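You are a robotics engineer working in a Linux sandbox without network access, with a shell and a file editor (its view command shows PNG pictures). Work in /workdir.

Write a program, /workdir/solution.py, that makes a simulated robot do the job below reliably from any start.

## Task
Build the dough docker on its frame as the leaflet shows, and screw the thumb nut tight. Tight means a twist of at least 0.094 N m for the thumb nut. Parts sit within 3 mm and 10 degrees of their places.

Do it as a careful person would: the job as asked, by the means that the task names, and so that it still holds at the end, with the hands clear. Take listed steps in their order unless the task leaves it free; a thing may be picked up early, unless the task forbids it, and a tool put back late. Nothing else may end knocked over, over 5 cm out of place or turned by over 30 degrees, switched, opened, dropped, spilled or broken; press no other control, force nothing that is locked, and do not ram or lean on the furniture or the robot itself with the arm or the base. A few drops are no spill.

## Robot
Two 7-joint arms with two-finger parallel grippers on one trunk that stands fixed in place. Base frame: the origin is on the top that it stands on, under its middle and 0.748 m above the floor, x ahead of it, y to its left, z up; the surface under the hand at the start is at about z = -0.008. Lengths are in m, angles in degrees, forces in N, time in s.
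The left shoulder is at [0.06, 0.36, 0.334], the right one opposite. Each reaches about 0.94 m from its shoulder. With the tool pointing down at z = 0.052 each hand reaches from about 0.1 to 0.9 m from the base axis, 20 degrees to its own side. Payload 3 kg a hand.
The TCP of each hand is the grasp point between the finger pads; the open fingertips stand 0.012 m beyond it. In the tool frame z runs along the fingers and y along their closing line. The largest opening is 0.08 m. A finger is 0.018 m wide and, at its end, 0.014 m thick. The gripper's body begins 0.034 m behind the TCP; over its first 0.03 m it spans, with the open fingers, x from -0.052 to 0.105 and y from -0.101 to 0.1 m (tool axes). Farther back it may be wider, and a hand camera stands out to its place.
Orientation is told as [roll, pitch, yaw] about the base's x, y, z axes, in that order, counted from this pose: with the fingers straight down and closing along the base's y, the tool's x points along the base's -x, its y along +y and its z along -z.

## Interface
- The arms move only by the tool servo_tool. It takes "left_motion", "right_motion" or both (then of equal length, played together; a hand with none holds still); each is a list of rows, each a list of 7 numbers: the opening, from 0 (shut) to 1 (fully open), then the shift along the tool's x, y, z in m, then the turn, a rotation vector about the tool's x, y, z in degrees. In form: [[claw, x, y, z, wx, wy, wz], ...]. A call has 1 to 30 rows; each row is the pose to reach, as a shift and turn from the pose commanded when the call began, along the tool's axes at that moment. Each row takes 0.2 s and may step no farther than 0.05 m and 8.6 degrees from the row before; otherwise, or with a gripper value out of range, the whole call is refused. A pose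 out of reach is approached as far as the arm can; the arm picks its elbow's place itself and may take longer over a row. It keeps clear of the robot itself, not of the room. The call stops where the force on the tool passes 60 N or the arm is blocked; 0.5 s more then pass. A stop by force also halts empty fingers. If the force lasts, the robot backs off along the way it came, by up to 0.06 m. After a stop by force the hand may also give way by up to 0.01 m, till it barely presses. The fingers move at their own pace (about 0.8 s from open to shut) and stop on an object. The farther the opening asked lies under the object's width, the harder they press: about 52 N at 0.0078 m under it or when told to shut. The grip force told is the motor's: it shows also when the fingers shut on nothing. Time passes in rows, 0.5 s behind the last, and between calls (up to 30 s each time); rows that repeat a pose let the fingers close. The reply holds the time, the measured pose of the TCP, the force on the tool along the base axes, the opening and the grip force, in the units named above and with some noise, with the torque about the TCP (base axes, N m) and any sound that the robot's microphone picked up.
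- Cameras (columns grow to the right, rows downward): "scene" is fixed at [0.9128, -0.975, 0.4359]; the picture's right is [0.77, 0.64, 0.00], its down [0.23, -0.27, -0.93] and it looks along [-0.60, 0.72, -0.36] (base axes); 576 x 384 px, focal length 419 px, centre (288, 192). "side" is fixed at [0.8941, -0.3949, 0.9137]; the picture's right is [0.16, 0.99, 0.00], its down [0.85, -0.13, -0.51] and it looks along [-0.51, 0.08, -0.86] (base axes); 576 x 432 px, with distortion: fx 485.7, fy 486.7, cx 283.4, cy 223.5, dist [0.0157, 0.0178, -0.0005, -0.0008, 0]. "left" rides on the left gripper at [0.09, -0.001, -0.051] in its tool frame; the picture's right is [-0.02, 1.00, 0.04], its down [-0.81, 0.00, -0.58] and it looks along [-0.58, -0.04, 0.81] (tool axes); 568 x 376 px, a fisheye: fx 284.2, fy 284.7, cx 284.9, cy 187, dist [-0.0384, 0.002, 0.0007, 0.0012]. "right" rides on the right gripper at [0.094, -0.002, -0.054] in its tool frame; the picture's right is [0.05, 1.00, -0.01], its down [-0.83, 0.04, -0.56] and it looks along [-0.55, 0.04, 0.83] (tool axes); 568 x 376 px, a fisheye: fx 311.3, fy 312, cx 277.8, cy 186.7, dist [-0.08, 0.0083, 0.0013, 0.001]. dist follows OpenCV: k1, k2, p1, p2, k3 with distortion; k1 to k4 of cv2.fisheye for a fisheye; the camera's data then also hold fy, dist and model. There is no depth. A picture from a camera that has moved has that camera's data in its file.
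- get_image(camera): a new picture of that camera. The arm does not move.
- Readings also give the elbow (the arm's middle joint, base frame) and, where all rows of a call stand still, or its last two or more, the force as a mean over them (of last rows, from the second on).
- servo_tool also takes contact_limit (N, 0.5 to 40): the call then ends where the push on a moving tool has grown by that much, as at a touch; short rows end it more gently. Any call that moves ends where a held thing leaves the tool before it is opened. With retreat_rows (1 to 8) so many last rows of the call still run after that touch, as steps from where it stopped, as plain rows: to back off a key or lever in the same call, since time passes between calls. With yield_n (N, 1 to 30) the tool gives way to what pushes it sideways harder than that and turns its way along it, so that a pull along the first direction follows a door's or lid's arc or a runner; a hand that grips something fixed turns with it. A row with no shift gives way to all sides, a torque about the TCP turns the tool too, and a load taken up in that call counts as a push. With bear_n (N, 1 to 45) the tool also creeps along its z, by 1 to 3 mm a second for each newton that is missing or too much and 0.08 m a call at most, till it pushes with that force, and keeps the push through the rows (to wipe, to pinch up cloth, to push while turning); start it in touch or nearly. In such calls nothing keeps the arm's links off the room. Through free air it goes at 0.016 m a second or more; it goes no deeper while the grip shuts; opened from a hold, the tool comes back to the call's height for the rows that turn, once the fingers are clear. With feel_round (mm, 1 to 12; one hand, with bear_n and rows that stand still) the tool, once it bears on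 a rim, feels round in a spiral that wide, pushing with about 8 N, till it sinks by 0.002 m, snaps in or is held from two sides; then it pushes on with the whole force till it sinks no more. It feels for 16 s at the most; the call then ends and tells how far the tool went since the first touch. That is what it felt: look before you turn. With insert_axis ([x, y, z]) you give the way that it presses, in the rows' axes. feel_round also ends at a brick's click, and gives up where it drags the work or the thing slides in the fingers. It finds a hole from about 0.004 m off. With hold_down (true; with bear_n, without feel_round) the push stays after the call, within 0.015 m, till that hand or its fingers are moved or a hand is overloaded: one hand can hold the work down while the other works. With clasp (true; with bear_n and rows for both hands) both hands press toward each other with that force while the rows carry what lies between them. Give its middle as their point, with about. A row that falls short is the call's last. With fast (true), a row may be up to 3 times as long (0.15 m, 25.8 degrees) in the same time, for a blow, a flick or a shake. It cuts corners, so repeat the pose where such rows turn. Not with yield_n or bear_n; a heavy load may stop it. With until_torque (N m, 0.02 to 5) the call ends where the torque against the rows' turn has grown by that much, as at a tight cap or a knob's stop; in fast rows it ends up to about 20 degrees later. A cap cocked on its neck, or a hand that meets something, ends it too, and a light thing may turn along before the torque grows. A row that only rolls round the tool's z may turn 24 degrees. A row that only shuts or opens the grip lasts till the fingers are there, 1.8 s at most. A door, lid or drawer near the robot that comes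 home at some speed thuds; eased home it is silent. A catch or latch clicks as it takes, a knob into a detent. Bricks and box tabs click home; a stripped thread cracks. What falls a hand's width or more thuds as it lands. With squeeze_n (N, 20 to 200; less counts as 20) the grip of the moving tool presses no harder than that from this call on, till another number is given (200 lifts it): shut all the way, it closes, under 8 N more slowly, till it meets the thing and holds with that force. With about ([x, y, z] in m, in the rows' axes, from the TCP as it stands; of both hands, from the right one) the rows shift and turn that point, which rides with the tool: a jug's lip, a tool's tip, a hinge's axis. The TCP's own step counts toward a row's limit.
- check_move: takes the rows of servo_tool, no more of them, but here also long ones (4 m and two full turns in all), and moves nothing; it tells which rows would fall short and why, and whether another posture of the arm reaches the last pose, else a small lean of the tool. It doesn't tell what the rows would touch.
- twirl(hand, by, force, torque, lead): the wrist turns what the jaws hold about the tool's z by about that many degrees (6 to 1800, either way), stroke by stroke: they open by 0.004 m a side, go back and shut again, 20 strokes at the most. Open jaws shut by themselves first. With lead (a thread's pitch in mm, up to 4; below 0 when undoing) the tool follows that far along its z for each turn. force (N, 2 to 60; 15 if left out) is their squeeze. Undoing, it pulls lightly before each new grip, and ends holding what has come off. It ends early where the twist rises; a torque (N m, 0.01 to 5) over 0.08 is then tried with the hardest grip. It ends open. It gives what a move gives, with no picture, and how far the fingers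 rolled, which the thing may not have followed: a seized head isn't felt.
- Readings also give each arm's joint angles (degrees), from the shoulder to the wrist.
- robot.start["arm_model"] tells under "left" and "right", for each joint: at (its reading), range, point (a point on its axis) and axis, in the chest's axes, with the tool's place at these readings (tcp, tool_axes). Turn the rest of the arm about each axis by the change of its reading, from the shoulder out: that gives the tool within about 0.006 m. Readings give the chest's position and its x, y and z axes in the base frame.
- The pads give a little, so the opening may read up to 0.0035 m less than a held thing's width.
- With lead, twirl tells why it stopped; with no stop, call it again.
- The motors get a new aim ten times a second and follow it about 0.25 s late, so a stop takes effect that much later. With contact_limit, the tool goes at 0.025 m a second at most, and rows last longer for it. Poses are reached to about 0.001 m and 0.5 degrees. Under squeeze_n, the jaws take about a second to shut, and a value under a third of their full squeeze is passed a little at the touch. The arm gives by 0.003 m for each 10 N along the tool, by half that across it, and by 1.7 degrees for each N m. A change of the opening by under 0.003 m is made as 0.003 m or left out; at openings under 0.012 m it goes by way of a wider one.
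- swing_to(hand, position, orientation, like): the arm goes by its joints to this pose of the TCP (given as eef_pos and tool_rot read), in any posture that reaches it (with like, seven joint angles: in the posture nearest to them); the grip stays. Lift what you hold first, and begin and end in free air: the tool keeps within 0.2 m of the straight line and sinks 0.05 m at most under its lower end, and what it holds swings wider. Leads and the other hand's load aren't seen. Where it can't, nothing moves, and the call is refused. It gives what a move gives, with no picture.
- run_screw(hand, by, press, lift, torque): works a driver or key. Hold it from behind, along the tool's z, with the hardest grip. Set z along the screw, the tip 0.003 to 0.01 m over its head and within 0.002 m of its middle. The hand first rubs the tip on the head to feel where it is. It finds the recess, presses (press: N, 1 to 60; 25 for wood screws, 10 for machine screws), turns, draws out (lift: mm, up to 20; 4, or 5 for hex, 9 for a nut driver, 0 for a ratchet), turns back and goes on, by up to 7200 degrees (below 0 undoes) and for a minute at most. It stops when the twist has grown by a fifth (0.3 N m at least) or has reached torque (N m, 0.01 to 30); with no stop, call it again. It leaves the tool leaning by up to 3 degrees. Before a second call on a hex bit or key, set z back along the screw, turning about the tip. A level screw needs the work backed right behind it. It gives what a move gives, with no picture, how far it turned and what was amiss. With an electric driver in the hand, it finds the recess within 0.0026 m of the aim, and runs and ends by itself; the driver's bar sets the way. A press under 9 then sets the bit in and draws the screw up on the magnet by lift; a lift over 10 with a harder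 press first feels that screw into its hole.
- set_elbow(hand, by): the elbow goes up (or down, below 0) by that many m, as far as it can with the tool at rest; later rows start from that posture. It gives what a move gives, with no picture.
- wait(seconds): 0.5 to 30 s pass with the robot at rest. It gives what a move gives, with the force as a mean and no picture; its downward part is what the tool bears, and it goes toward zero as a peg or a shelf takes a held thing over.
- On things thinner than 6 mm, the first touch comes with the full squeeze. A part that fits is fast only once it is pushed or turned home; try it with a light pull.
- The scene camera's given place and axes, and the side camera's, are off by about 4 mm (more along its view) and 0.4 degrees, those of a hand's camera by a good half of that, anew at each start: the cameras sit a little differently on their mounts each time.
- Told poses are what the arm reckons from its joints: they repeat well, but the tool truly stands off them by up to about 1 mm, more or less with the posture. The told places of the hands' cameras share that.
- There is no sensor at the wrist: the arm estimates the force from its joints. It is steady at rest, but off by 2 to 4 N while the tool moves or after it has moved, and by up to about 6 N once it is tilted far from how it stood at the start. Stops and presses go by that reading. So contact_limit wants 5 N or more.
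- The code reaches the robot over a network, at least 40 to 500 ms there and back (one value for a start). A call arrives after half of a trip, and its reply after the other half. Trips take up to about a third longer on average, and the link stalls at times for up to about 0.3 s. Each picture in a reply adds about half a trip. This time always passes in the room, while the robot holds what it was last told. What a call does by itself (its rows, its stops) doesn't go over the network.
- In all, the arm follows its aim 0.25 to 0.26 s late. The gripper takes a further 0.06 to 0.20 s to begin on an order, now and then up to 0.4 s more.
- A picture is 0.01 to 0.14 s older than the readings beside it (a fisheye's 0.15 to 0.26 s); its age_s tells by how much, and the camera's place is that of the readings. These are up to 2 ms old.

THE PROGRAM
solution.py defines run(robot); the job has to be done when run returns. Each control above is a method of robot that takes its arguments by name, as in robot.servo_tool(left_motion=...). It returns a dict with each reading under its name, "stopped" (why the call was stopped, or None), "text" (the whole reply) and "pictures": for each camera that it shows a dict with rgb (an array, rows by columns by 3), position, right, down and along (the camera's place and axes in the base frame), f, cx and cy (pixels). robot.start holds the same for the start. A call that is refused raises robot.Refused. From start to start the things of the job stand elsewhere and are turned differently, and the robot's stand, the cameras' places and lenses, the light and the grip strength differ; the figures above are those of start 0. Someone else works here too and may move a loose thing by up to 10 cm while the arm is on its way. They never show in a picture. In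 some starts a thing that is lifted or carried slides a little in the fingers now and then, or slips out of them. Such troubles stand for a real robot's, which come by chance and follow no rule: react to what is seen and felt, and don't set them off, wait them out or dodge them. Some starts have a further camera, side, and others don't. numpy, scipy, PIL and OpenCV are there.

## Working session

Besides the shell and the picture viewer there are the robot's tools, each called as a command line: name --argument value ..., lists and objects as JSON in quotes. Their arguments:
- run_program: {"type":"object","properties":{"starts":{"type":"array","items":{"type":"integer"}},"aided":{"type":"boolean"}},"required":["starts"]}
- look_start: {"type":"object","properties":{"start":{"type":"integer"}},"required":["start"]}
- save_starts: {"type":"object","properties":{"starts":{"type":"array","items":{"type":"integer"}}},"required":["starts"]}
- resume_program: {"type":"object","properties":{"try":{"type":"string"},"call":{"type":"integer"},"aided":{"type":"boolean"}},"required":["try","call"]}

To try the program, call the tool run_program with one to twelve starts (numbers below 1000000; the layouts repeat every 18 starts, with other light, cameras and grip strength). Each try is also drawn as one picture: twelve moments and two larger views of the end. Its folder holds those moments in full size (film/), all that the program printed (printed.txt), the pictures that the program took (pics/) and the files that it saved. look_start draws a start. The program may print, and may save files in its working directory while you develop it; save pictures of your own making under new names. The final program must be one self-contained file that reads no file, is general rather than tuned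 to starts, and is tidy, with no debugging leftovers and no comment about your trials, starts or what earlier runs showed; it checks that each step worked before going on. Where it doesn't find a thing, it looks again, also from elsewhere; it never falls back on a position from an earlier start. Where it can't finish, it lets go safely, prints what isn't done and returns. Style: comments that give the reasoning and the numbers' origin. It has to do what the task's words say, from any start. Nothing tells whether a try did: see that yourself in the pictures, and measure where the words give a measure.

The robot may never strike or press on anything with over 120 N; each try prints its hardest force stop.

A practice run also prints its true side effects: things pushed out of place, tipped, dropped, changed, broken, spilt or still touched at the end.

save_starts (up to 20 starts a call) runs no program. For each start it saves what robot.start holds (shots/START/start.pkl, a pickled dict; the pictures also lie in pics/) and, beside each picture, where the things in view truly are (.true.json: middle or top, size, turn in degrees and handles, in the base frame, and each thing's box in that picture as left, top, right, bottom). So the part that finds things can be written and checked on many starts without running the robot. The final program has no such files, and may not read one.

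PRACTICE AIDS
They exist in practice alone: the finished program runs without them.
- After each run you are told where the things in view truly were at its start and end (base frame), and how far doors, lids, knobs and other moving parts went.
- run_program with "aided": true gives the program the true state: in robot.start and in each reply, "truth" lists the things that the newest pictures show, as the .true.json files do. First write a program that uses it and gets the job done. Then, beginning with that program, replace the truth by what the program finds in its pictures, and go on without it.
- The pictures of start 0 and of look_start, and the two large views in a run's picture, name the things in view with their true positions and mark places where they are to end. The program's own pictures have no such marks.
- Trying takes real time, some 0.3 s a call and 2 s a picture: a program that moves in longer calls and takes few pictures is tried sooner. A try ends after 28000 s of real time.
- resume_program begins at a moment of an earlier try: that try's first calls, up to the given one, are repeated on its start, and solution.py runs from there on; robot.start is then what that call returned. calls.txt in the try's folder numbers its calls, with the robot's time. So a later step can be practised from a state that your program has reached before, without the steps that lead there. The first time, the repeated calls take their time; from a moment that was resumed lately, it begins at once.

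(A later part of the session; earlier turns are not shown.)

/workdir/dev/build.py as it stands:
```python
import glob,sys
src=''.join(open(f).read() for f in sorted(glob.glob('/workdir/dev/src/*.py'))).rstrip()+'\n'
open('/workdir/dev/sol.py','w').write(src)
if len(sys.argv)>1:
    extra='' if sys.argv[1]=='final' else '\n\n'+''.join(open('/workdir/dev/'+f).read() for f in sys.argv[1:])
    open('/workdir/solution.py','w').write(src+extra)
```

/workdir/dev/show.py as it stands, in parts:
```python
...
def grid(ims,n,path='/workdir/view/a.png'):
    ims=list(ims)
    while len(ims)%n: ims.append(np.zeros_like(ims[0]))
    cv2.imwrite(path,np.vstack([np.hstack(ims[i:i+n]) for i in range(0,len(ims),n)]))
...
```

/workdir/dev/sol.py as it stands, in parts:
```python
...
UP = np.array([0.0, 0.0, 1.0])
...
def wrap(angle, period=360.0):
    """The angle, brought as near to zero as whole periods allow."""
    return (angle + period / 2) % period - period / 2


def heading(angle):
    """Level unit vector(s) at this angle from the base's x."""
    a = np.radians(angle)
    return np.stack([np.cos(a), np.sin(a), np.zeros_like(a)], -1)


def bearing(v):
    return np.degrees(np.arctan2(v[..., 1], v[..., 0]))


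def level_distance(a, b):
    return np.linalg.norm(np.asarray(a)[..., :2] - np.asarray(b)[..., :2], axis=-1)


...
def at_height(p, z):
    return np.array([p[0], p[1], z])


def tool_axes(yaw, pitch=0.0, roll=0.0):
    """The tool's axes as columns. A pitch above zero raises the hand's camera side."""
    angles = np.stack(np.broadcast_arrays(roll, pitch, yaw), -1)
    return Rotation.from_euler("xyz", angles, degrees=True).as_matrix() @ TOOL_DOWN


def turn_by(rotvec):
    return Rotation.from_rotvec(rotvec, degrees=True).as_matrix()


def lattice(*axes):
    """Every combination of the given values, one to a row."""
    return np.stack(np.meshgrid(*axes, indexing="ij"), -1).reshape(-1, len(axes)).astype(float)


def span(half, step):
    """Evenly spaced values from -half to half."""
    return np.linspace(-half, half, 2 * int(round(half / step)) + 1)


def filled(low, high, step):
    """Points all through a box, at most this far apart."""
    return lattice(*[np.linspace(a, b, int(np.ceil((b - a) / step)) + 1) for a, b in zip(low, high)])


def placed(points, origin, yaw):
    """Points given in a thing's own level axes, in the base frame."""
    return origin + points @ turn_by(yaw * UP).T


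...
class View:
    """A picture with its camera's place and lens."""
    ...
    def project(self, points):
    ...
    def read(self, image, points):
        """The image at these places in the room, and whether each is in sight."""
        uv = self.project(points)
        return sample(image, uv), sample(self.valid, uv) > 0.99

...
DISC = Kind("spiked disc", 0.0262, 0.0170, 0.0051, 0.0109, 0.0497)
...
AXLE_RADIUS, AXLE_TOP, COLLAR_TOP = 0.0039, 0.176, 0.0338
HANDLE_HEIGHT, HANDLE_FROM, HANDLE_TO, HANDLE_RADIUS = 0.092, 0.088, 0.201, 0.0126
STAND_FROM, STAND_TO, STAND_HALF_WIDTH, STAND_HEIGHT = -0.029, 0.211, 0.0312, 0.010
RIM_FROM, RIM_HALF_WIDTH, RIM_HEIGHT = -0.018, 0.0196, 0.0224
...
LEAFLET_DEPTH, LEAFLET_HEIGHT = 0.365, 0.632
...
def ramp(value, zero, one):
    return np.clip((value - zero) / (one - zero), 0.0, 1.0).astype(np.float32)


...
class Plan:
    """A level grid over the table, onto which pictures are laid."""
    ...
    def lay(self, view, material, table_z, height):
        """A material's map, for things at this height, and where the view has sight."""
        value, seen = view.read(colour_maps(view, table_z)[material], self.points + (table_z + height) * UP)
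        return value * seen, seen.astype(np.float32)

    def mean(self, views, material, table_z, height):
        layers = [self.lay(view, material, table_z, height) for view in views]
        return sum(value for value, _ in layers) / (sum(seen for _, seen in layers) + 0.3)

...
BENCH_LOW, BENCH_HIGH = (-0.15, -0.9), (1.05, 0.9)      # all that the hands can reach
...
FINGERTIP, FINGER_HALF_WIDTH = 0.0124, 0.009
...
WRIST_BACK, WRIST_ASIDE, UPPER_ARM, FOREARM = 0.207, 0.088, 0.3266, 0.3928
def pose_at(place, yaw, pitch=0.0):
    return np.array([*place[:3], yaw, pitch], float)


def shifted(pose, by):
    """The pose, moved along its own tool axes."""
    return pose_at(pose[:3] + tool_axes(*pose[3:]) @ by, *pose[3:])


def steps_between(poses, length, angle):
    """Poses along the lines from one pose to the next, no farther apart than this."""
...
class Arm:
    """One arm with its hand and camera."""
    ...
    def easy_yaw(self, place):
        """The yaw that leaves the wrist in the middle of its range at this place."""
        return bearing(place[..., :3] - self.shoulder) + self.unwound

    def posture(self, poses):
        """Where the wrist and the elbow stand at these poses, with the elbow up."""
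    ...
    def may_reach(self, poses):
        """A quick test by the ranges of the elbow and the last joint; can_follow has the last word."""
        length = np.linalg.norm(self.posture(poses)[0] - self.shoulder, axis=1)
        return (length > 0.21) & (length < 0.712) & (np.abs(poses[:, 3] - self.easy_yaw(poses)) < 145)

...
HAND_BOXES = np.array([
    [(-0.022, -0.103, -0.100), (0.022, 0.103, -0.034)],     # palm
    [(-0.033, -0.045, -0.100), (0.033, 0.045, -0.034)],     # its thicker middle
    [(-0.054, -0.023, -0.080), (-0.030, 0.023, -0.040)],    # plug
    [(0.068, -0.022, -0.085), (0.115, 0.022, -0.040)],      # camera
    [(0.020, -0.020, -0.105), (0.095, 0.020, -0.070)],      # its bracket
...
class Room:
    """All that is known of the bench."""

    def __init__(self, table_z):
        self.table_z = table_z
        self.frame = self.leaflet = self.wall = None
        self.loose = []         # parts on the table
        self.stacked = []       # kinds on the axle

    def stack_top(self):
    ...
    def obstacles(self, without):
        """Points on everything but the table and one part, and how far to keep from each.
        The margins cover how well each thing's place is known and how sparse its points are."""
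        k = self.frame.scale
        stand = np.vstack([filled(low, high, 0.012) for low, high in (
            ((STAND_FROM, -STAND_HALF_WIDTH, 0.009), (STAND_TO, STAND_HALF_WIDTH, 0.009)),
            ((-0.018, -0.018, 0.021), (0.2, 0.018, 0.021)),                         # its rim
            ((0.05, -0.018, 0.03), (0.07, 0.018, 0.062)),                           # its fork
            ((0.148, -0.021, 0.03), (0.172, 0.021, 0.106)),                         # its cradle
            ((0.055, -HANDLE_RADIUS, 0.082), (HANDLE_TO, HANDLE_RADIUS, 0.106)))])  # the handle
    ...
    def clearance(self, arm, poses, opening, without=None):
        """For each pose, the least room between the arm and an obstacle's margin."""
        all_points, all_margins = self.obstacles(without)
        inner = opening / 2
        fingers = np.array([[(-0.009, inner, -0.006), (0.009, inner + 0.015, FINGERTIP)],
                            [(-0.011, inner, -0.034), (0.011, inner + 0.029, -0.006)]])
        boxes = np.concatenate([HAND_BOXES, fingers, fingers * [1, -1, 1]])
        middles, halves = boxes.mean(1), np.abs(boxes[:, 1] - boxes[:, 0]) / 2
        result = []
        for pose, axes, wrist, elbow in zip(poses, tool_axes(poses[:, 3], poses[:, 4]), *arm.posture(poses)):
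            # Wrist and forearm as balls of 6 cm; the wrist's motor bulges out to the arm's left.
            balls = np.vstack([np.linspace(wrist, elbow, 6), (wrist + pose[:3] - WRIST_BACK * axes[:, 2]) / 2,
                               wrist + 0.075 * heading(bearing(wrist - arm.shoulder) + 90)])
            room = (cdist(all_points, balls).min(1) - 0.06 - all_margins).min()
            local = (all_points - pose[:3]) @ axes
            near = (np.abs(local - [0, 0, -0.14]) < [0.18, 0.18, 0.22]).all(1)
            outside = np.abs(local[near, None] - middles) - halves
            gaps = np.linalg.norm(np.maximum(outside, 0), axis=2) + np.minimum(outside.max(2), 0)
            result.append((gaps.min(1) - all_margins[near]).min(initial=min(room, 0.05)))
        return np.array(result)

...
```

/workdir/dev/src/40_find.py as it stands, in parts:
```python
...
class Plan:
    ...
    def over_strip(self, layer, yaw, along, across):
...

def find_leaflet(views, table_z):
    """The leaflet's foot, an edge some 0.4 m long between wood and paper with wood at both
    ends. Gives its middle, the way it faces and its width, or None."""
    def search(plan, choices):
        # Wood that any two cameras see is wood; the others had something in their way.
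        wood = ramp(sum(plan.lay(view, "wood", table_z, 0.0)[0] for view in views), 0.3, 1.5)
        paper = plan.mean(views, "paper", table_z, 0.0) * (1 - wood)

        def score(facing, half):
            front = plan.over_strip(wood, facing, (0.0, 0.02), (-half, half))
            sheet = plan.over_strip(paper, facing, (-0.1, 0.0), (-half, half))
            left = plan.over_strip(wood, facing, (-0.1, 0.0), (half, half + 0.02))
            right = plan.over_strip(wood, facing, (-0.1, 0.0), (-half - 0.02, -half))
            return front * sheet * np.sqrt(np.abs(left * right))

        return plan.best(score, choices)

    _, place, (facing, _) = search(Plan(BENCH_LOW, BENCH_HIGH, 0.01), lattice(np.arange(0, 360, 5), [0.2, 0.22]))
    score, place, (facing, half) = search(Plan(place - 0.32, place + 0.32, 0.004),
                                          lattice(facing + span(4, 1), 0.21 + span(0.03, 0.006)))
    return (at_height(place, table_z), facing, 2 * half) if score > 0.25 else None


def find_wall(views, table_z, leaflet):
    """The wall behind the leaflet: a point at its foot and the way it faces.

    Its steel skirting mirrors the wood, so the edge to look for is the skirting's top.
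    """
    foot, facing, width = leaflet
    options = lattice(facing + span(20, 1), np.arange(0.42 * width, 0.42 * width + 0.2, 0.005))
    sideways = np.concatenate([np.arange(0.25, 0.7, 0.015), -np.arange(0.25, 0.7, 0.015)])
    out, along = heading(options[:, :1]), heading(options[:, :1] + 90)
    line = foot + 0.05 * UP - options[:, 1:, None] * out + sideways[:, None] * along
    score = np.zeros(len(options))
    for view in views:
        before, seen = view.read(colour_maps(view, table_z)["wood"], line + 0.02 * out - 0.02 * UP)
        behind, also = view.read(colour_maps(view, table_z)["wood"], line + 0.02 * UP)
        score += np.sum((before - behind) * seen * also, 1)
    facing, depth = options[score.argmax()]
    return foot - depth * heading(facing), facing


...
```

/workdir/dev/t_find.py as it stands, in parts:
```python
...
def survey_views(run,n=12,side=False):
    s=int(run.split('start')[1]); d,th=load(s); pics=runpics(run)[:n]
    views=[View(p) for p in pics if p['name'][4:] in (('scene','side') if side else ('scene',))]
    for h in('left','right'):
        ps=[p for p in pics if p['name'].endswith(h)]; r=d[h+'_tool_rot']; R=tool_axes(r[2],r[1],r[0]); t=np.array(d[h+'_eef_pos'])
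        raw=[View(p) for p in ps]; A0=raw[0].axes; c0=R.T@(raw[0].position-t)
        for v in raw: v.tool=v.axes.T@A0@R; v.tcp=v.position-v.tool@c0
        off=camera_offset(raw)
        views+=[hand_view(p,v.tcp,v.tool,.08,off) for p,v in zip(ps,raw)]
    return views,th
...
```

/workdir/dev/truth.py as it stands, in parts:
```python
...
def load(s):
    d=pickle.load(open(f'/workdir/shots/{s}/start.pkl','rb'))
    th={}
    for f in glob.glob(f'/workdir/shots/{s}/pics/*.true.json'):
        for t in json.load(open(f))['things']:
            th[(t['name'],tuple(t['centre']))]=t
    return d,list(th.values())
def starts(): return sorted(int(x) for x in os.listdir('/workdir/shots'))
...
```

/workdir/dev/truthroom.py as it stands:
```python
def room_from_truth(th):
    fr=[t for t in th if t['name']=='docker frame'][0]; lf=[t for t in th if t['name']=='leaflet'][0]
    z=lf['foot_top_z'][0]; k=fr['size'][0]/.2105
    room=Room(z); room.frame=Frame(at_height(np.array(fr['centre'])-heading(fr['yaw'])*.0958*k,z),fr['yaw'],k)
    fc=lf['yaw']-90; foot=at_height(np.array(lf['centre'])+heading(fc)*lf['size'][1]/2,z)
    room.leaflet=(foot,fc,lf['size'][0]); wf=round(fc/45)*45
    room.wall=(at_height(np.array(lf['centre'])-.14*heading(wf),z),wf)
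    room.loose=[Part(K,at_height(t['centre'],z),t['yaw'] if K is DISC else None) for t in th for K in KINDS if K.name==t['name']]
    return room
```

View /workdir/view/a.png

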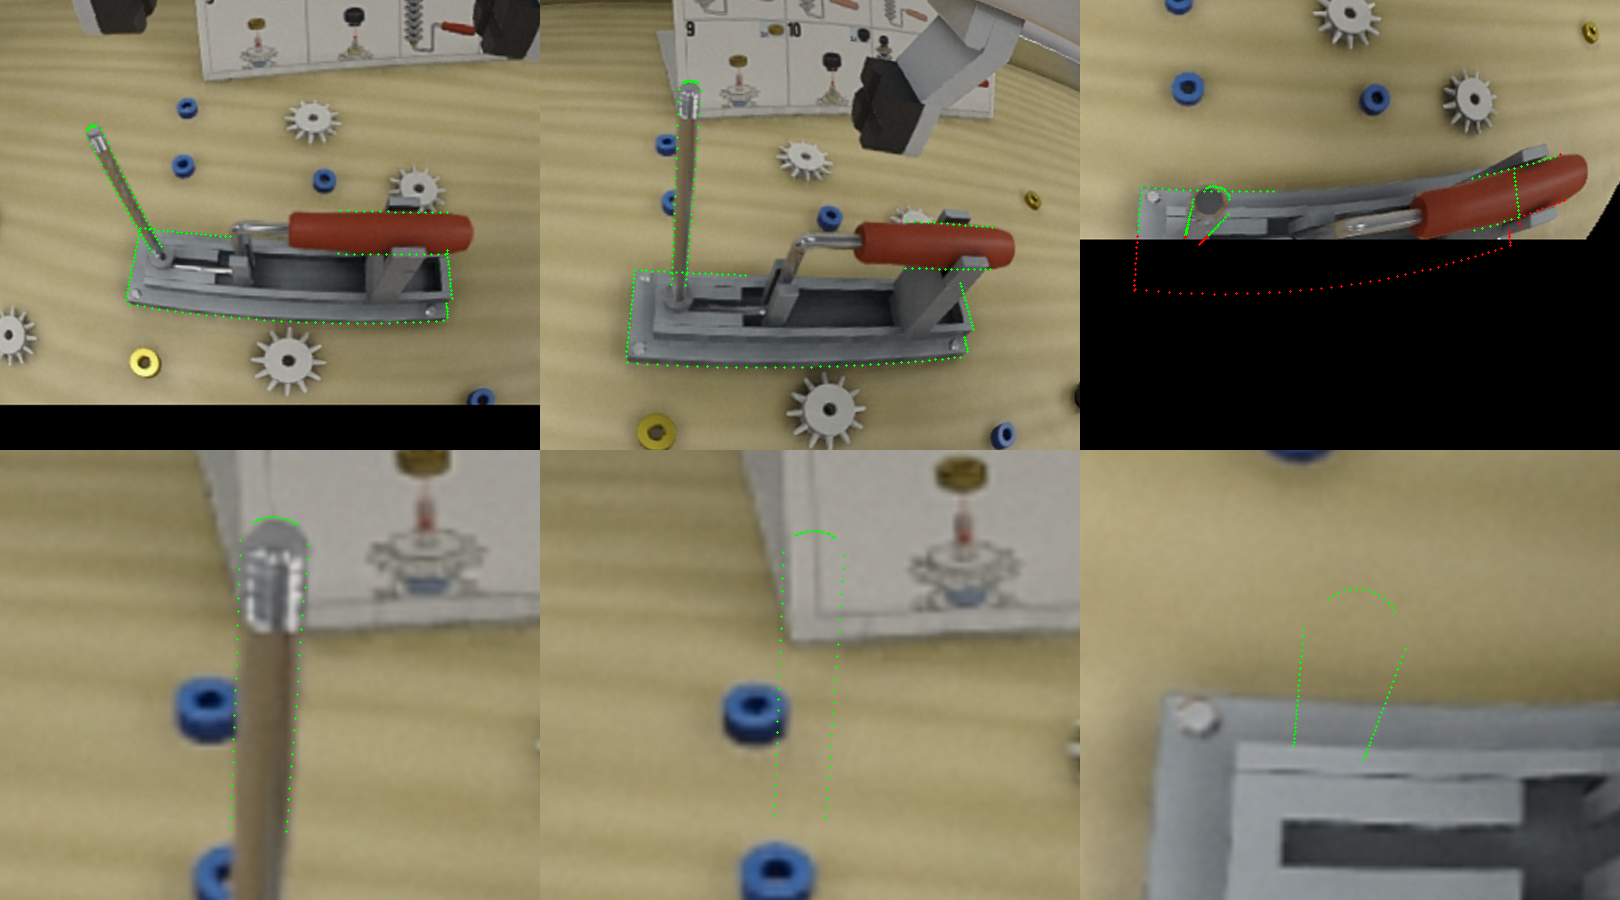

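```bash
cd /workdir/dev; python3 - <<'E'
from sol import *; from truth import *; from show import grid
ims=[]
def boxe(lo,hi):
    c=lattice(*zip(lo,hi)); return [(a,b) for a in c for b in c if (a!=b).sum()==1 and a.sum()<b.sum()]
cands=[]
for s in starts():
  d,th=load(s); v=View(d['pictures']['scene'])
  for h in('left','right'):
    t=np.array(d[h+'_eef_pos']); R=tool_axes(*d[h+'_tool_rot'][::-1]); e=(v.position-t)@R; uv=v.project(t+R@[0,0,-.15])
    if 5<uv[1] and 50<uv[0]<520: cands.append((abs(e[0])/abs(e[1])+.3*np.linalg.norm(e),s,h))
for _,s,h in sorted(cands)[:4]:
    d,th=load(s); p=d['pictures']['scene']; v=View(p); t=np.array(d[h+'_eef_pos']); R=tool_axes(*d[h+'_tool_rot'][::-1])
    X,Z=np.meshgrid(np.arange(-.1,.15,.0004),np.arange(-.22,.03,.0004)); P=t+np.stack([X,0*X,Z],-1)@R.T
    im=cv2.remap(p['rgb'][:,:,::-1],v.project(P).astype(np.float32),None,cv2.INTER_CUBIC)
    px=lambda x,z:(int((x+.1)/.0004),int((z+.22)/.0004))
    for lo,hi in list(HAND_BOXES)+[((-.009,0,-.034),(.009,0,.0105))]: cv2.rectangle(im,px(lo[0],lo[2]),px(hi[0],hi[2]),(0,255,0),1)
    c=(np.array(d['pictures'][h]['position'])-t)@R; cv2.circle(im,px(c[0],c[2]),3,(0,0,255),-1); print(s,h,c.round(3),((v.position-t)@R).round(2))
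    ims.append(im)
grid(ims,2)
E
```

```text
5 left [ 0.093 -0.004 -0.053] [ 0.02  0.6  -0.21]
9 left [ 0.092 -0.003 -0.051] [-0.09 -1.11 -0.06]
35 right [ 0.085 -0.001 -0.05 ] [-0.14 -0.6  -0.2 ]
57 left [ 0.092 -0.005 -0.052] [-0.03 -0.15 -0.68]
```

View /workdir/view/a.png

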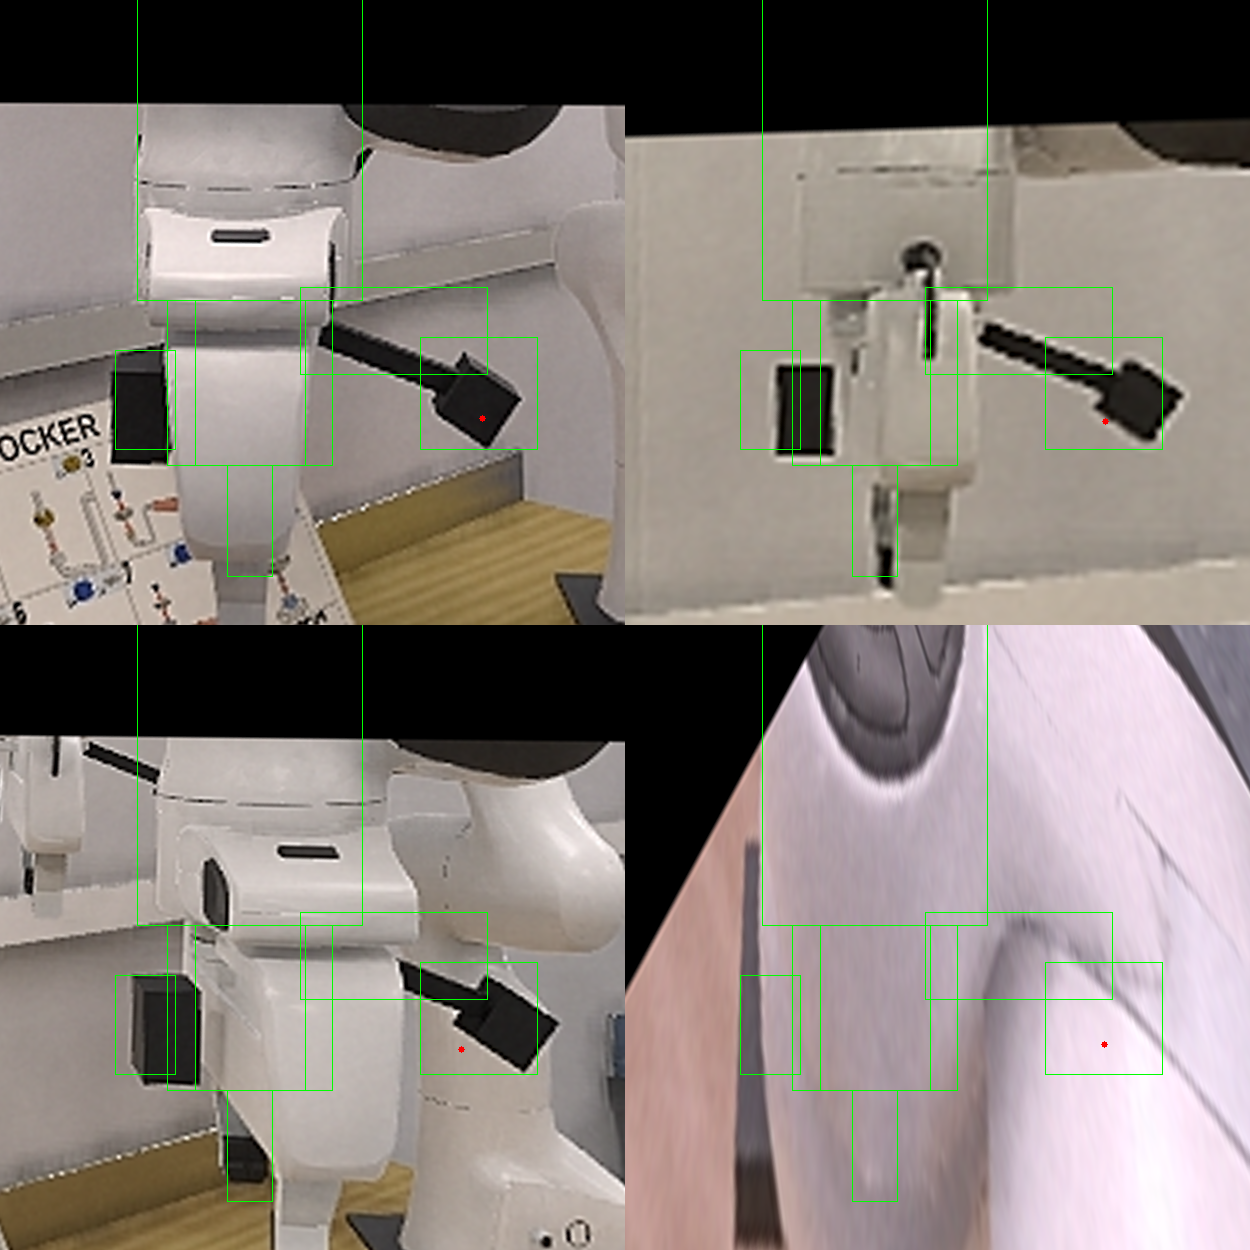

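```bash
cd /workdir/dev; cat > src/70_room.py <<'E'
# ---------------------------------------------------------------------------
# Keeping clear of the room. The robot avoids only itself, so the hand, wrist
# and forearm are tested here against all that the cameras have found.
# ---------------------------------------------------------------------------

# The hand as boxes in the tool frame (measured in the fixed cameras' pictures).
HAND_BOXES = np.array([
    [(-0.022, -0.103, -0.100), (0.022, 0.103, -0.034)],     # palm
    [(-0.053, -0.023, -0.076), (-0.020, 0.023, -0.037)],    # the box on its back
    [(0.072, -0.020, -0.080), (0.110, 0.020, -0.041)],      # camera
    [(-0.036, -0.020, -0.100), (0.085, 0.020, -0.062)],     # its bracket
    [(-0.040, -0.090, -0.140), (0.040, 0.090, -0.100)],     # the bulge on the arm's last link
    [(-0.044, -0.044, -0.290), (0.044, 0.044, -0.100)]])    # that link
HOVER = 0.06        # back from a grip; from here the hand's camera looks straight at the part
CARRY = 0.235       # over the table: a held part passes the tallest axle by 3 cm
LEANS = (15, 30, 43, -13, -25)      # any farther, the box or the camera would meet the table


class Room:
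    """All that is known of the bench."""

    def __init__(self, table_z):
        self.table_z = table_z
        self.frame = self.leaflet = self.wall = None
        self.loose = []         # parts on the table
        self.stacked = []       # kinds on the axle

    def stack_top(self):
        return self.table_z + self.frame.scale * (COLLAR_TOP + sum(kind.height for kind in self.stacked))

    def obstacles(self, without=None):
        """Points on everything but the table and one part, and how far to keep from each."""
        k = self.frame.scale
        circle = heading(np.arange(0, 360, 20))
        rod = filled((0, 0, COLLAR_TOP), (0, 0, AXLE_TOP), 0.006)
        kit = [(filled((STAND_FROM, -STAND_HALF_WIDTH, STAND_HEIGHT),
                       (STAND_TO, STAND_HALF_WIDTH, STAND_HEIGHT), 0.008), 0.001),
               (filled((RIM_FROM, -RIM_HALF_WIDTH, RIM_HEIGHT), (STAND_TO, RIM_HALF_WIDTH, RIM_HEIGHT), 0.008), 0.001),
               (filled((0.146, -0.02, 0.03), (0.168, 0.02, 0.102), 0.012), 0.002),            # the cradle
               (filled((0.058, 0, 0.03), (0.058, 0, HANDLE_HEIGHT), 0.006), 0.012),           # the fork
               (filled((0.066, 0, HANDLE_HEIGHT), (HANDLE_TO - 0.006, 0, HANDLE_HEIGHT), 0.006), 0.015),
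               (rod, 0.008)]
        kit += [(DISC.radius * circle + point, 0.002) for point in rod
                if self.table_z + k * point[2] < self.stack_top() - 0.001]
        groups = [(placed(k * points, self.frame.foot, self.frame.yaw), margin) for points, margin in kit]
        groups += [(part.place + k * (part.kind.radius * circle + part.kind.height * UP), 0.001)
                   for part in self.loose if part is not without]
        if self.leaflet:
            foot, facing, width = self.leaflet
            up, across = filled((0, -0.5), (1, 0.5), 0.04).T
            card = np.stack([-LEAFLET_DEPTH * up, across, LEAFLET_HEIGHT * up], 1)
            prop = np.stack([np.full_like(up, -1.25 * LEAFLET_DEPTH), across, LEAFLET_HEIGHT * up], 1)
            groups.append((placed(width * np.vstack([card, prop[::3]]), foot, facing), 0.012))
        if self.wall:       # with a cable duct along it; its distance is known only roughly
            wall = filled((0, -0.9, 0), (0, 0.9, 1.0), 0.05)
            duct = filled((0.05, -0.9, 0.19), (0.05, 0.9, 0.28), 0.045)
            groups.append((placed(np.vstack([wall, duct]), *self.wall), 0.04))
        return (np.vstack([points for points, _ in groups]),
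                np.hstack([np.full(len(points), margin) for points, margin in groups]))


def clearance(obstacles, arm, poses, opening):
    """For each pose, the least room between the arm and an obstacle's margin (5 cm at most)."""
    points, margins = obstacles
    inner = opening / 2
    fingers = np.array([[(-0.009, inner, -0.006), (0.009, inner + 0.015, FINGERTIP)],
                        [(-0.011, inner, -0.034), (0.011, inner + 0.029, -0.006)]])
    boxes = np.concatenate([HAND_BOXES, fingers, fingers * [1, -1, 1]])
    middles, halves = boxes.mean(1), np.abs(boxes[:, 1] - boxes[:, 0]) / 2
    result = []
    for pose, axes, wrist, elbow in zip(poses, tool_axes(poses[:, 3], poses[:, 4]), *arm.posture(poses)):
        # Wrist and forearm as balls of 6 cm; the wrist's motor bulges out to the arm's left.
        balls = np.vstack([np.linspace(wrist, elbow, 6), (wrist + pose[:3] - WRIST_BACK * axes[:, 2]) / 2,
                           wrist + 0.075 * heading(bearing(wrist - arm.shoulder) + 90)])
        room = (cdist(balls, points).min(0) - 0.06 - margins).min()
        local = (points - pose[:3]) @ axes
        near = (np.abs(local - [0.03, 0, -0.14]) < [0.14, 0.16, 0.2]).all(1)
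        outside = np.abs(local[near, None] - middles) - halves
        gaps = np.linalg.norm(np.maximum(outside, 0), axis=2) + np.minimum(outside.max(2), 0)
        result.append((gaps.min(1) - margins[near]).min(initial=min(room, 0.05)))
    return np.array(result)


def routes(room, arm, goal, without=None):
    """Ways to a pose that keep clear of the room: straight if it is near, else up, across and down."""
    def lifted(pose, z):
        """Upright over a pose, or as near to that as the arm comes with ease."""
        reach = np.clip(level_distance(pose, arm.shoulder), 0.30, 0.76)
        place = arm.shoulder + reach * heading(bearing(pose[:3] - arm.shoulder))
        return pose_at(at_height(place, max(z, pose[2])), pose[3])

    def round_the_shoulder(a, b):
        ends = np.array([a, b])[:, :3]
        reach = np.linspace(*level_distance(ends, arm.shoulder), 7)[:, None]
        poses = np.linspace(a, b, 7)
        poses[:, :2] = (arm.shoulder + reach * heading(np.linspace(*bearing(ends - arm.shoulder), 7)))[:, :2]
        return poses

    ways = [[goal]] if np.linalg.norm(goal[:3] - arm.pose[:3]) < 0.15 else []
    for height in (CARRY, CARRY + 0.1):
        a, b = (lifted(pose, room.table_z + height) for pose in (arm.pose, goal))
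        # A corner is named twice, since the arm lags its aim and would cut it.
        ways += [[a, a, b, b, goal], [a, *round_the_shoulder(a, b), b, goal]]
    obstacles = room.obstacles(without)
    for way in ways:
        poses = steps_between([arm.pose, arm.pose, *way], 0.015, 8.0)
        if arm.may_reach(poses)[len(poses) // 4:].all():
            spare = clearance(obstacles, arm, poses, max(arm.width, arm.opening))
            # Under way, keep 1 cm more room, but no more than the two ends allow near them.
            ramps = 0.002 * np.arange(-1, len(poses) - 1)
            if (spare >= np.minimum(0.01, np.minimum(min(spare[0], 0) + ramps, ramps[::-1]))).all():
                yield way


def grip_pose(place, yaw, pitch):
    """The pose that grips a part here, with the fingers' lowest corner 1 mm over the table."""
    lean = np.radians(abs(pitch))
    return pose_at(place + (FINGERTIP * np.cos(lean) + FINGER_HALF_WIDTH * np.sin(lean) + 0.001) * UP, yaw, pitch)


def hover_over(grip):
    return shifted(grip, [0, 0, -HOVER])


def opening_for(kind):
    """7 mm to spare at either side of a part."""
    return 2 * kind.radius + 0.014


def grips(room, arm, part, pitches):
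    """Poses in which an arm can get at a part, each with a cost: mostly the mm of room it lacks.

    The lean is about the fingers' closing line, so the pads stay upright; it lets the hand
    stand away from the handle, the leaflet or the arm's own base. A leaning hand only moves
    the part into the open, so it may also take it off the pads' middle.
    """
    obstacles = room.obstacles(part)
    middle = arm.easy_yaw(part.place)
    if part.spikes is None:     # these include the yaws that fit best beside the stand
        yaws = middle + wrap(room.frame.yaw - middle, 15) + span(135, 15)
    else:                       # each pad bears on two of a disc's twelve spikes
        yaws = middle + wrap(part.spikes + 15 - middle, 30) + span(150, 30)
    found = []
    for yaw, pitch in lattice(yaws, pitches):
        options = []
        for aside in (0.0, -0.004, 0.004) if pitch and part.kind is not DISC else (0.0,):
            grip = grip_pose(part.place + aside * heading(yaw), yaw, pitch)
            way_in = np.linspace(grip, hover_over(grip), 5)
            if arm.may_reach(way_in).all():
                spare = clearance(obstacles, arm, way_in, opening_for(part.kind)).min()
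                if spare >= 0:
                    options.append((1000 * max(0.012 - spare, 0) + 600 * abs(aside) + 0.05 * abs(pitch)
                                    + 0.01 * abs(yaw - middle) + 0.015 * abs(yaw - arm.pose[3]), grip))
                if not -0.004 < spare < 0.008 and not aside:
                    break
        found += sorted(options, key=lambda option: option[0])[:1]
    return found


E
python3 build.py; cat > t_plan.py <<'E'
from sol import *; from truth import *; import sys,time
exec(open('truthroom.py').read())
class Rb: pass
for s in range(18):
    d,th=load(s); r=Rb(); r.start=d; room=room_from_truth(th); arms=[Arm(r,x) for x in('left','right')]
    t0=time.time(); out=[]
    for p in room.loose:
        res=[]
        for a in arms:
            g=grips(room,a,p,[0]) or grips(room,a,p,LEANS)
            res.append('-' if not g else '%d/%.0f'%(min(g,key=lambda e:e[0])[1][4],min(c for c,_ in g)))
        if not any(x.startswith('0') for x in res) and not any(x!='-' and int(x.split('/')[1])<9 for x in res):
            out.append((res,[round(float(level_distance(p.place,a.shoulder)),2) for a in arms],p.kind.name[-4:],((p.place-room.frame.foot)@turn_by(room.frame.yaw*UP)*1e3).round()[:2].tolist()))
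    print(s,round(time.time()-t0,1),round(room.frame.scale,3),out)
E
python3 t_plan.py
```

```text
0 2.8 0.974 [(['-25/12', '43/11'], [0.69, 0.4], 'acer', [45.0, 48.0]), (['-25/13', '-13/16'], [0.74, 0.32], 'bush', [67.0, -58.0])]
1 2.8 0.998 [(['43/9', '-25/9'], [0.43, 0.45], 'acer', [179.0, 65.0])]
2 2.2 0.974 []
3 3.2 0.993 [(['43/10', '-25/9'], [0.43, 0.58], 'acer', [85.0, 58.0])]
4 2.6 1.017 []
5 3.5 1.055 []
6 2.1 1.031 [(['-25/12', '43/13'], [0.68, 0.41], 'bush', [108.0, 49.0])]
7 1.1 0.945 []
8 2.4 0.945 [(['-25/16', '-25/16'], [0.38, 0.45], 'bush', [223.0, 5.0])]
9 2.0 0.998 []
10 2.2 0.95 [(['-25/11', '-'], [0.57, 0.32], 'disc', [90.0, -60.0])]
11 1.1 1.021 []
12 1.9 0.979 []
13 2.5 1.012 [(['-', '-25/12'], [0.92, 0.33], 'acer', [237.0, -10.0]), (['-', '43/13'], [0.85, 0.35], 'bush', [133.0, 56.0])]
14 1.5 1.002 []
15 2.4 0.96 []
16 2.6 0.955 []
17 2.2 1.021 [(['-', '-'], [0.62, 0.43], 'acer', [16.0, 43.0]), (['-', '-25/15'], [0.85, 0.5], 'bush', [235.0, -19.0])]
```

```bash
cd /workdir/dev; ls src; cat > t_plan2.py <<'E'
from sol import *; from truth import *; import sys,time
exec(open('truthroom.py').read())
class Rb: pass
d,th=load(17); r=Rb(); r.start=d; room=room_from_truth(th); arms=[Arm(r,x) for x in('left','right')]
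R=turn_by(room.frame.yaw*UP)
p=min(room.loose,key=lambda p:level_distance((p.place-room.frame.foot)@R,[.016,.043]))
print([(q.kind.name[-4:],((q.place-room.frame.foot)@R*1e3).round()[:2].tolist()) for q in room.loose if level_distance(q.place,p.place)<.15], (room.leaflet[0]-room.frame.foot)@R)
for a in arms:
  print((a.shoulder-room.frame.foot)@R)
  for drop in(0,1):
    keep=room.loose; room.loose=[] if drop else keep; ob=room.obstacles(p); room.loose=keep; o=[]
    for pitch in (0,)+LEANS:
        best=(-1,0)
        for yaw,aside in lattice(room.frame.yaw+np.arange(0,360,15),[0,-.004,.004]):
            g=grip_pose(p.place+aside*heading(yaw),yaw,pitch); w=np.linspace(g,hover_over(g),5)
            best=max(best,(clearance(ob,a,w,opening_for(p.kind)).min(),yaw-room.frame.yaw,aside))
        o.append('%d:%.1f@%d,%.0f'%(pitch,best[0]*1e3,best[1],best[2]*1e3))
    print(a.side,drop,*o)
E
python3 t_plan2.py
```

```text
10_geometry.py
20_views.py
30_eye.py
40_find.py
45_outlines.py
60_arm.py
70_room.py
[('disc', [-63.0, 21.0]), ('acer', [16.0, 43.0]), ('disc', [-9.0, 130.0]), (' nut', [158.0, 85.0])] [0.0762737  0.23916555 0.        ]
[-0.58195434  0.19943041  0.3399    ]
left 0 0:-10.3@105,4 15:-2.1@105,4 30:-3.4@105,4 43:-3.7@135,4 -13:-2.8@255,-4 -25:-1.1@270,-4
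left 1 0:-10.3@105,4 15:-2.1@105,4 30:-3.4@105,4 43:-2.5@105,4 -13:-2.8@255,-4 -25:1.6@270,-4
[-0.12884365 -0.36011468  0.3399    ]
right 0 0:-26.9@255,-4 15:-5.5@105,4 30:-3.4@105,4 43:-3.7@135,4 -13:-5.9@315,-4 -25:-1.1@270,-4
right 1 0:-26.9@255,-4 15:-5.5@105,4 30:-3.4@105,4 43:-2.5@105,4 -13:-5.9@315,-4 -25:1.6@270,-4
```

```bash
cd /workdir/dev; cat > ed.py <<'E'
def sub(f,a,b):
    f='/workdir/dev/'+f; s=open(f).read(); assert s.count(a)==1,(f,s.count(a),a); open(f,'w').write(s.replace(a,b))
E
python3 - <<'E'
from ed import sub
sub('src/70_room.py','''        for aside in (0.0, -0.004, 0.004) if pitch and part.kind is not DISC else (0.0,):
            grip = grip_pose(part.place + aside * heading(yaw), yaw, pitch)
            way_in = np.linspace(grip, hover_over(grip), 5)
            if arm.may_reach(way_in).all():
                spare = clearance(obstacles, arm, way_in, opening_for(part.kind)).min()
                if spare >= 0:
                    options.append((1000 * max(0.012 - spare, 0) + 600 * abs(aside) + 0.05 * abs(pitch)
                                    + 0.01 * abs(yaw - middle) + 0.015 * abs(yaw - arm.pose[3]), grip))
                if not -0.004 < spare < 0.008 and not aside:
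                    break
''','''        for short in (0.0, 0.003, 0.006) if pitch and part.kind is not DISC else (0.0,):
            grip = grip_pose(part.place + short * np.sign(pitch) * heading(yaw), yaw, pitch)
            way_in = np.linspace(grip, hover_over(grip), 5)
            if not arm.may_reach(way_in).all():
                break
            spare = clearance(obstacles, arm, way_in, opening_for(part.kind)).min()
            if spare > -0.001:
                options.append((1e5 * max(0.012 - spare, 0) ** 2 + 500 * short + 0.05 * abs(pitch)
                                + 0.01 * abs(yaw - middle) + 0.015 * abs(yaw - arm.pose[3]), grip))
            if not -0.007 < spare < 0.008:
                break
''')
sub('src/70_room.py','''    [(0.072, -0.020, -0.080), (0.110, 0.020, -0.041)],      # camera
''','''    [(0.072, -0.020, -0.080), (0.110, 0.020, -0.050)],      # camera
    [(0.078, -0.020, -0.050), (0.102, 0.020, -0.041)],      # its lowest edge
''')
sub('src/70_room.py','each with a cost: mostly the mm of room it lacks.','each with a cost: mostly for the room it lacks.')
E
python3 build.py; python3 t_plan.py | grep -v '\[\]'
sed -i "s/d,th=load(s); pics/d,_=load(s); _,th=load(s%18); pics/" t_find.py
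python3 - <<'E'
from t_find import *; from show import grid
ims=[]
for s in (54,57,59,61):
    views,th=survey_views(f'008_start{s}'); plan=Plan(BENCH_LOW,BENCH_HIGH,.004); z=-.005
    a=ramp(sum(plan.lay(v,'wood',z,0)[0] for v in views),.3,1.5); b=plan.mean(views,'wood',z,0)
    lf=[t for t in th if t['name']=='leaflet'][0]; fc=lf['yaw']-90; foot=np.array(lf['centre'])+heading(fc)*lf['size'][1]/2
    for m in(a,b):
        im=cv2.cvtColor((m*255).astype(np.uint8),cv2.COLOR_GRAY2BGR)
        e=[((foot+g*heading(fc+90)*lf['size'][0]/2)[:2]-BENCH_LOW)/.004 for g in(-1,1)]
        cv2.line(im,tuple(e[0][::-1].astype(int)),tuple(e[1][::-1].astype(int)),(0,0,255),1); ims.append(im)
grid(ims,4)
E
```

```text
0 2.6 0.974 [(['-25/9', '-13/14'], [0.74, 0.32], 'bush', [67.0, -58.0])]
6 2.3 1.031 [(['-25/9', '43/11'], [0.68, 0.41], 'bush', [108.0, 49.0])]
8 2.8 0.945 [(['43/14', '-25/15'], [0.38, 0.45], 'bush', [223.0, 5.0])]
10 2.4 0.95 [(['-25/10', '-'], [0.57, 0.32], 'disc', [90.0, -60.0])]
13 2.4 1.012 [(['-', '-25/9'], [0.92, 0.33], 'acer', [237.0, -10.0]), (['-', '43/10'], [0.85, 0.35], 'bush', [133.0, 56.0])]
17 2.3 1.021 [(['-25/23', '-'], [0.62, 0.43], 'acer', [16.0, 43.0]), (['-', '-25/14'], [0.85, 0.5], 'bush', [235.0, -19.0])]
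```

View /workdir/view/a.png

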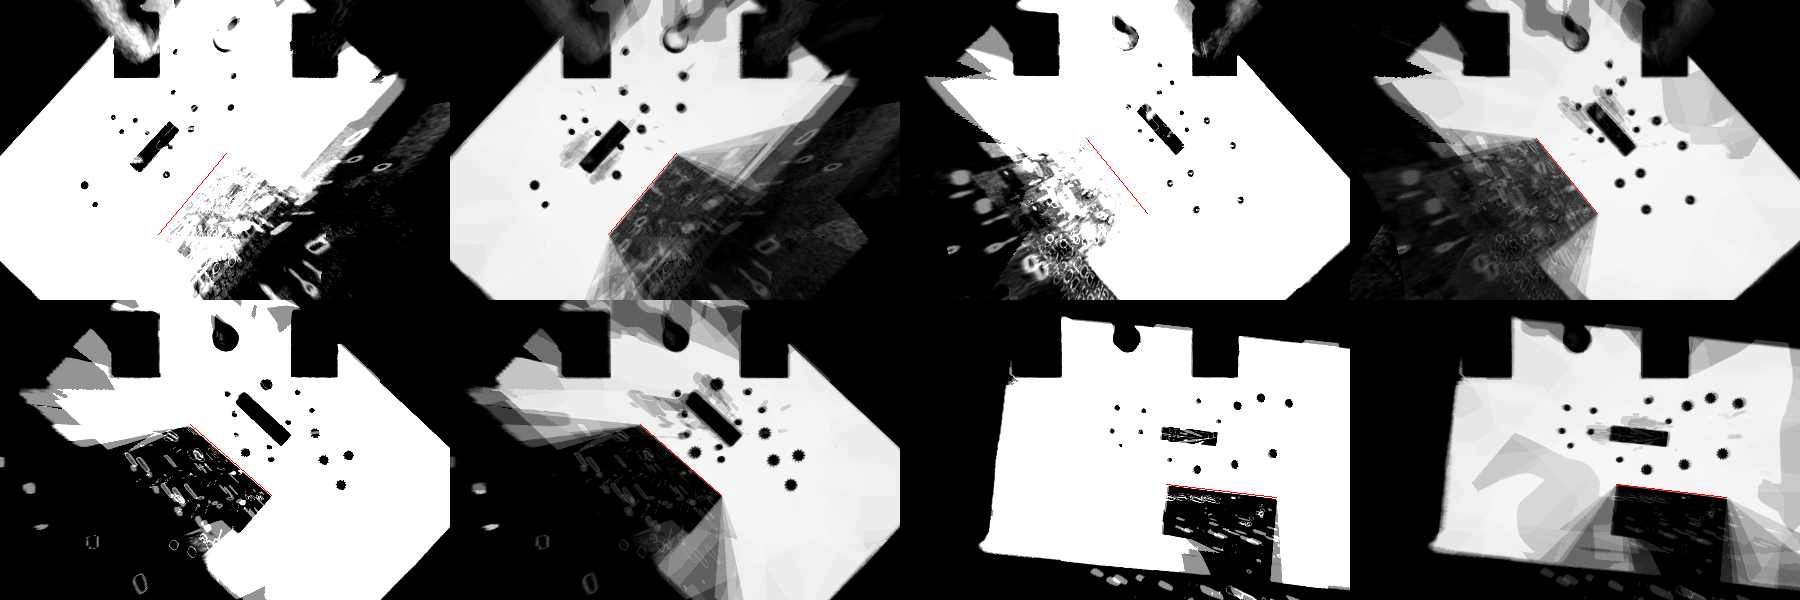

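```bash
cd /workdir/dev; python3 - <<'E'
from ed import sub
s=open('src/40_find.py').read()
a=s.index('def find_leaflet'); b=s.index('def find_wall')
s=s[:a]+'''def find_leaflet(views, table_z):
    """The leaflet's foot: the wood ends along a line some 0.4 m long, and goes on past both
    its ends. Gives the line's middle, the way the leaflet faces and its width, or None."""
    def search(plan, choices):
        wood = plan.mean(views, "wood", table_z, 0.0)
        depth = 3 * plan.cell

        def score(facing, half):
            def behind(*across):
                return plan.over_strip(wood, facing, (-depth, 0.0), across)

            step = plan.over_strip(wood, facing, (0.0, depth), (-half, half)) - behind(-half, half)
            left = behind(half, half + 0.05) - behind(half - 0.05, half)
            right = behind(-half - 0.05, -half) - behind(-half, 0.05 - half)
            return step * (np.maximum(left, 0) * np.maximum(right, 0)) ** 0.25

        return plan.best(score, choices)

    _, place, (facing, _) = search(Plan(BENCH_LOW, BENCH_HIGH, 0.01), lattice(np.arange(0, 360, 5), [0.2, 0.22]))
    score, place, (facing, half) = search(Plan(place - 0.32, place + 0.32, 0.003),
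                                          lattice(facing + span(5, 1), 0.21 + span(0.03, 0.006)))
    print('   leaf score',round(score,2))
    return (at_height(place, table_z), facing, 2 * half) if score > 0.2 else None


'''+s[b:]
open('src/40_find.py','w').write(s)
E
python3 build.py; python3 t_find.py ../runs/008_*
```

```text
   leaf score 0.4
008_start54 11 frame [ 2.2 -0.6] 0.0 -0.004 leaf [-2.4  2.4] 0.0 0.009 wall 227.0 [0.251, 0.778] 0.221 5.1
   FALSE thumb nut [0.506, -0.35] 0.5
   FALSE spiked disc [0.492, 0.008] 0.48
   FALSE thumb nut [0.162, 0.262] 0.48
   FALSE thumb nut [0.152, -0.434] 0.48
   FALSE spiked disc [0.626, -0.108] 0.46
   FALSE end bush [0.78, -0.046] 0.43
   FALSE spiked disc [0.056, -0.438] 0.43
   FALSE end bush [0.666, 0.024] 0.43
   FALSE spiked disc [0.576, -0.066] 0.42
   FALSE thumb nut [0.054, -0.012] 0.42
   FALSE thumb nut [-0.062, -0.27] 0.41
   FALSE spiked disc [0.618, 0.232] 0.4
   parts maxerr 6.0 [(0.48, 'acer'), (0.52, 'acer'), (0.55, 'acer')]
   leaf score 0.46
008_start55 3 frame [-15.3 -15.1] -3.0 0.062 leaf [-4.6 22.3] 0.0 0.049 wall 129.0 [0.879, 0.32] 0.307 5.2
   FALSE spiked disc [0.298, 0.246] 0.84
   FALSE spacer [0.278, 0.326] 0.52
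   FALSE spacer [0.23, 0.238] 0.48
   FALSE spiked disc [0.726, -0.09] 0.48
   FALSE spiked disc [0.652, 0.044] 0.43
   FALSE spiked disc [0.608, 0.022] 0.42
   FALSE end bush [0.162, 0.11] 0.41
   MISS end bush [0.175, 0.117, 0.002]
   MISS spacer [0.103, 0.168, 0.003]
   MISS spacer [0.246, -0.014, 0.003]
   MISS spacer [0.293, 0.332, 0.003]
   MISS spacer [0.248, 0.248, 0.003]
   MISS spiked disc [0.316, 0.253, 0.003]
   parts maxerr 10.6 [(0.43, 'acer'), (0.6, 'bush'), (0.73, ' nut')]
   leaf score 0.56
008_start56 11 frame [-0.5  3.9] 0.0 0.026 leaf [-1.2 -5.3] 0.0 0.005 wall 186.0 [0.757, 0.832] 0.256 5.4
   FALSE spiked disc [0.668, -0.394] 0.65
   FALSE spiked disc [0.756, -0.016] 0.63
   FALSE spiked disc [0.618, -0.05] 0.59
   FALSE spiked disc [0.634, -0.198] 0.51
   FALSE spiked disc [0.624, -0.132] 0.48
   FALSE spiked disc [0.05, -0.44] 0.44
   FALSE spiked disc [0.812, -0.384] 0.44
   FALSE spiked disc [0.646, -0.288] 0.41
   parts maxerr 3.2 [(0.63, 'acer'), (0.73, ' nut'), (0.76, 'acer')]
   leaf score 0.37
008_start57 11 frame [-0.7 -0.6] 0.0 0.007 leaf [-3.3 -1.6] 0.0 0.007 wall 133.0 [0.848, 0.321] 0.221 5.7
   FALSE thumb nut [0.29, 0.082] 0.7
   FALSE thumb nut [0.152, -0.268] 0.59
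   FALSE spiked disc [0.454, 0.202] 0.57
   FALSE spiked disc [0.704, 0.068] 0.46
   FALSE spiked disc [0.576, -0.036] 0.45
   FALSE spiked disc [0.408, 0.2] 0.44
   FALSE thumb nut [0.154, -0.418] 0.42
   FALSE spiked disc [0.058, 0.284] 0.41
   FALSE thumb nut [0.326, 0.118] 0.41
   FALSE spiked disc [0.626, 0.006] 0.4
   FALSE thumb nut [-0.06, -0.266] 0.4
   parts maxerr 7.6 [(0.52, 'acer'), (0.52, 'acer'), (0.54, 'acer')]
   leaf score 0.45
008_start58 3 frame [-0.1 -3.5] 1.0 0.013 leaf [-0.3 -1.4] 0.0 0.002 wall 229.0 [0.245, 0.788] 0.176 5.2
   FALSE thumb nut [0.316, -0.248] 0.61
   FALSE spiked disc [0.81, -0.024] 0.51
   FALSE spiked disc [0.438, 0.162] 0.5
   FALSE spiked disc [0.698, -0.112] 0.48
   FALSE spacer [0.206, -0.264] 0.46
   MISS spacer [0.262, -0.062, -0.001]
   MISS thumb nut [0.306, -0.232, 0.004]
   parts maxerr 11.4 [(0.43, 'acer'), (0.67, 'acer'), (0.68, 'disc')]
   leaf score 0.58
008_start59 11 frame [ 0.1 -1.9] -2.0 0.005 leaf [ 0.1 -1.3] 0.0 0.013 wall 137.0 [0.801, 0.31] 0.256 5.5
   FALSE spiked disc [0.632, 0.164] 0.6
   FALSE thumb nut [0.156, -0.264] 0.59
   FALSE spiked disc [0.516, 0.03] 0.56
   FALSE spiked disc [0.75, 0.064] 0.49
   FALSE thumb nut [0.154, 0.3] 0.48
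   FALSE spiked disc [0.368, -0.142] 0.47
   FALSE spiked disc [0.438, -0.368] 0.47
   FALSE spiked disc [0.562, 0.084] 0.46
   FALSE thumb nut [0.154, 0.438] 0.43
   FALSE thumb nut [0.244, 0.08] 0.43
   FALSE spiked disc [0.396, -0.104] 0.43
   parts maxerr 3.6 [(0.71, 'acer'), (0.74, 'acer'), (0.74, 'acer')]
   leaf score 0.53
008_start60 11 frame [ 0.8 -1.8] 0.0 -0.001 leaf [-1.7 -3.3] -1.0 0.009 wall 225.0 [0.337, 0.846] 0.276 5.2
   FALSE spiked disc [0.72, -0.222] 0.59
   FALSE spiked disc [0.308, -0.154] 0.58
   FALSE spiked disc [0.47, 0.076] 0.58
   FALSE spiked disc [0.444, -0.884] 0.51
   FALSE spiked disc [0.628, -0.12] 0.43
   FALSE spiked disc [0.584, -0.068] 0.41
   parts maxerr 4.0 [(0.68, 'acer'), (0.68, 'acer'), (0.72, 'bush')]
   leaf score 0.64
008_start61 11 frame [2.5 2.9] 0.0 -0.005 leaf [-0.3  0.3] 0.0 0.003 wall 173.0 [0.814, 0.727] 0.266 5.3
   FALSE spiked disc [0.602, 0.188] 0.64
   FALSE spiked disc [0.654, 0.588] 0.59
   FALSE spiked disc [0.76, 0.158] 0.52
   FALSE spiked disc [0.614, 0.296] 0.48
   FALSE spiked disc [0.06, 0.444] 0.45
   FALSE spiked disc [0.624, 0.372] 0.41
   parts maxerr 6.7 [(0.62, 'acer'), (0.63, 'acer'), (0.63, 'acer')]
   leaf score 0.48
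008_start62 11 frame [0.6 0. ] 0.0 -0.005 leaf [-2.6 -1.2] 0.0 0.009 wall 130.0 [0.858, 0.306] 0.256 5.5
   FALSE spiked disc [0.726, 0.12] 0.61
   FALSE spiked disc [0.842, -0.004] 0.57
   FALSE spiked disc [0.424, -0.136] 0.51
   FALSE thumb nut [0.158, -0.27] 0.47
   FALSE spiked disc [0.644, 0.056] 0.45
   FALSE spiked disc [0.59, 0.008] 0.44
   FALSE thumb nut [0.158, 0.434] 0.41
   parts maxerr 4.5 [(0.54, 'acer'), (0.74, 'acer'), (0.75, 'acer')]
```

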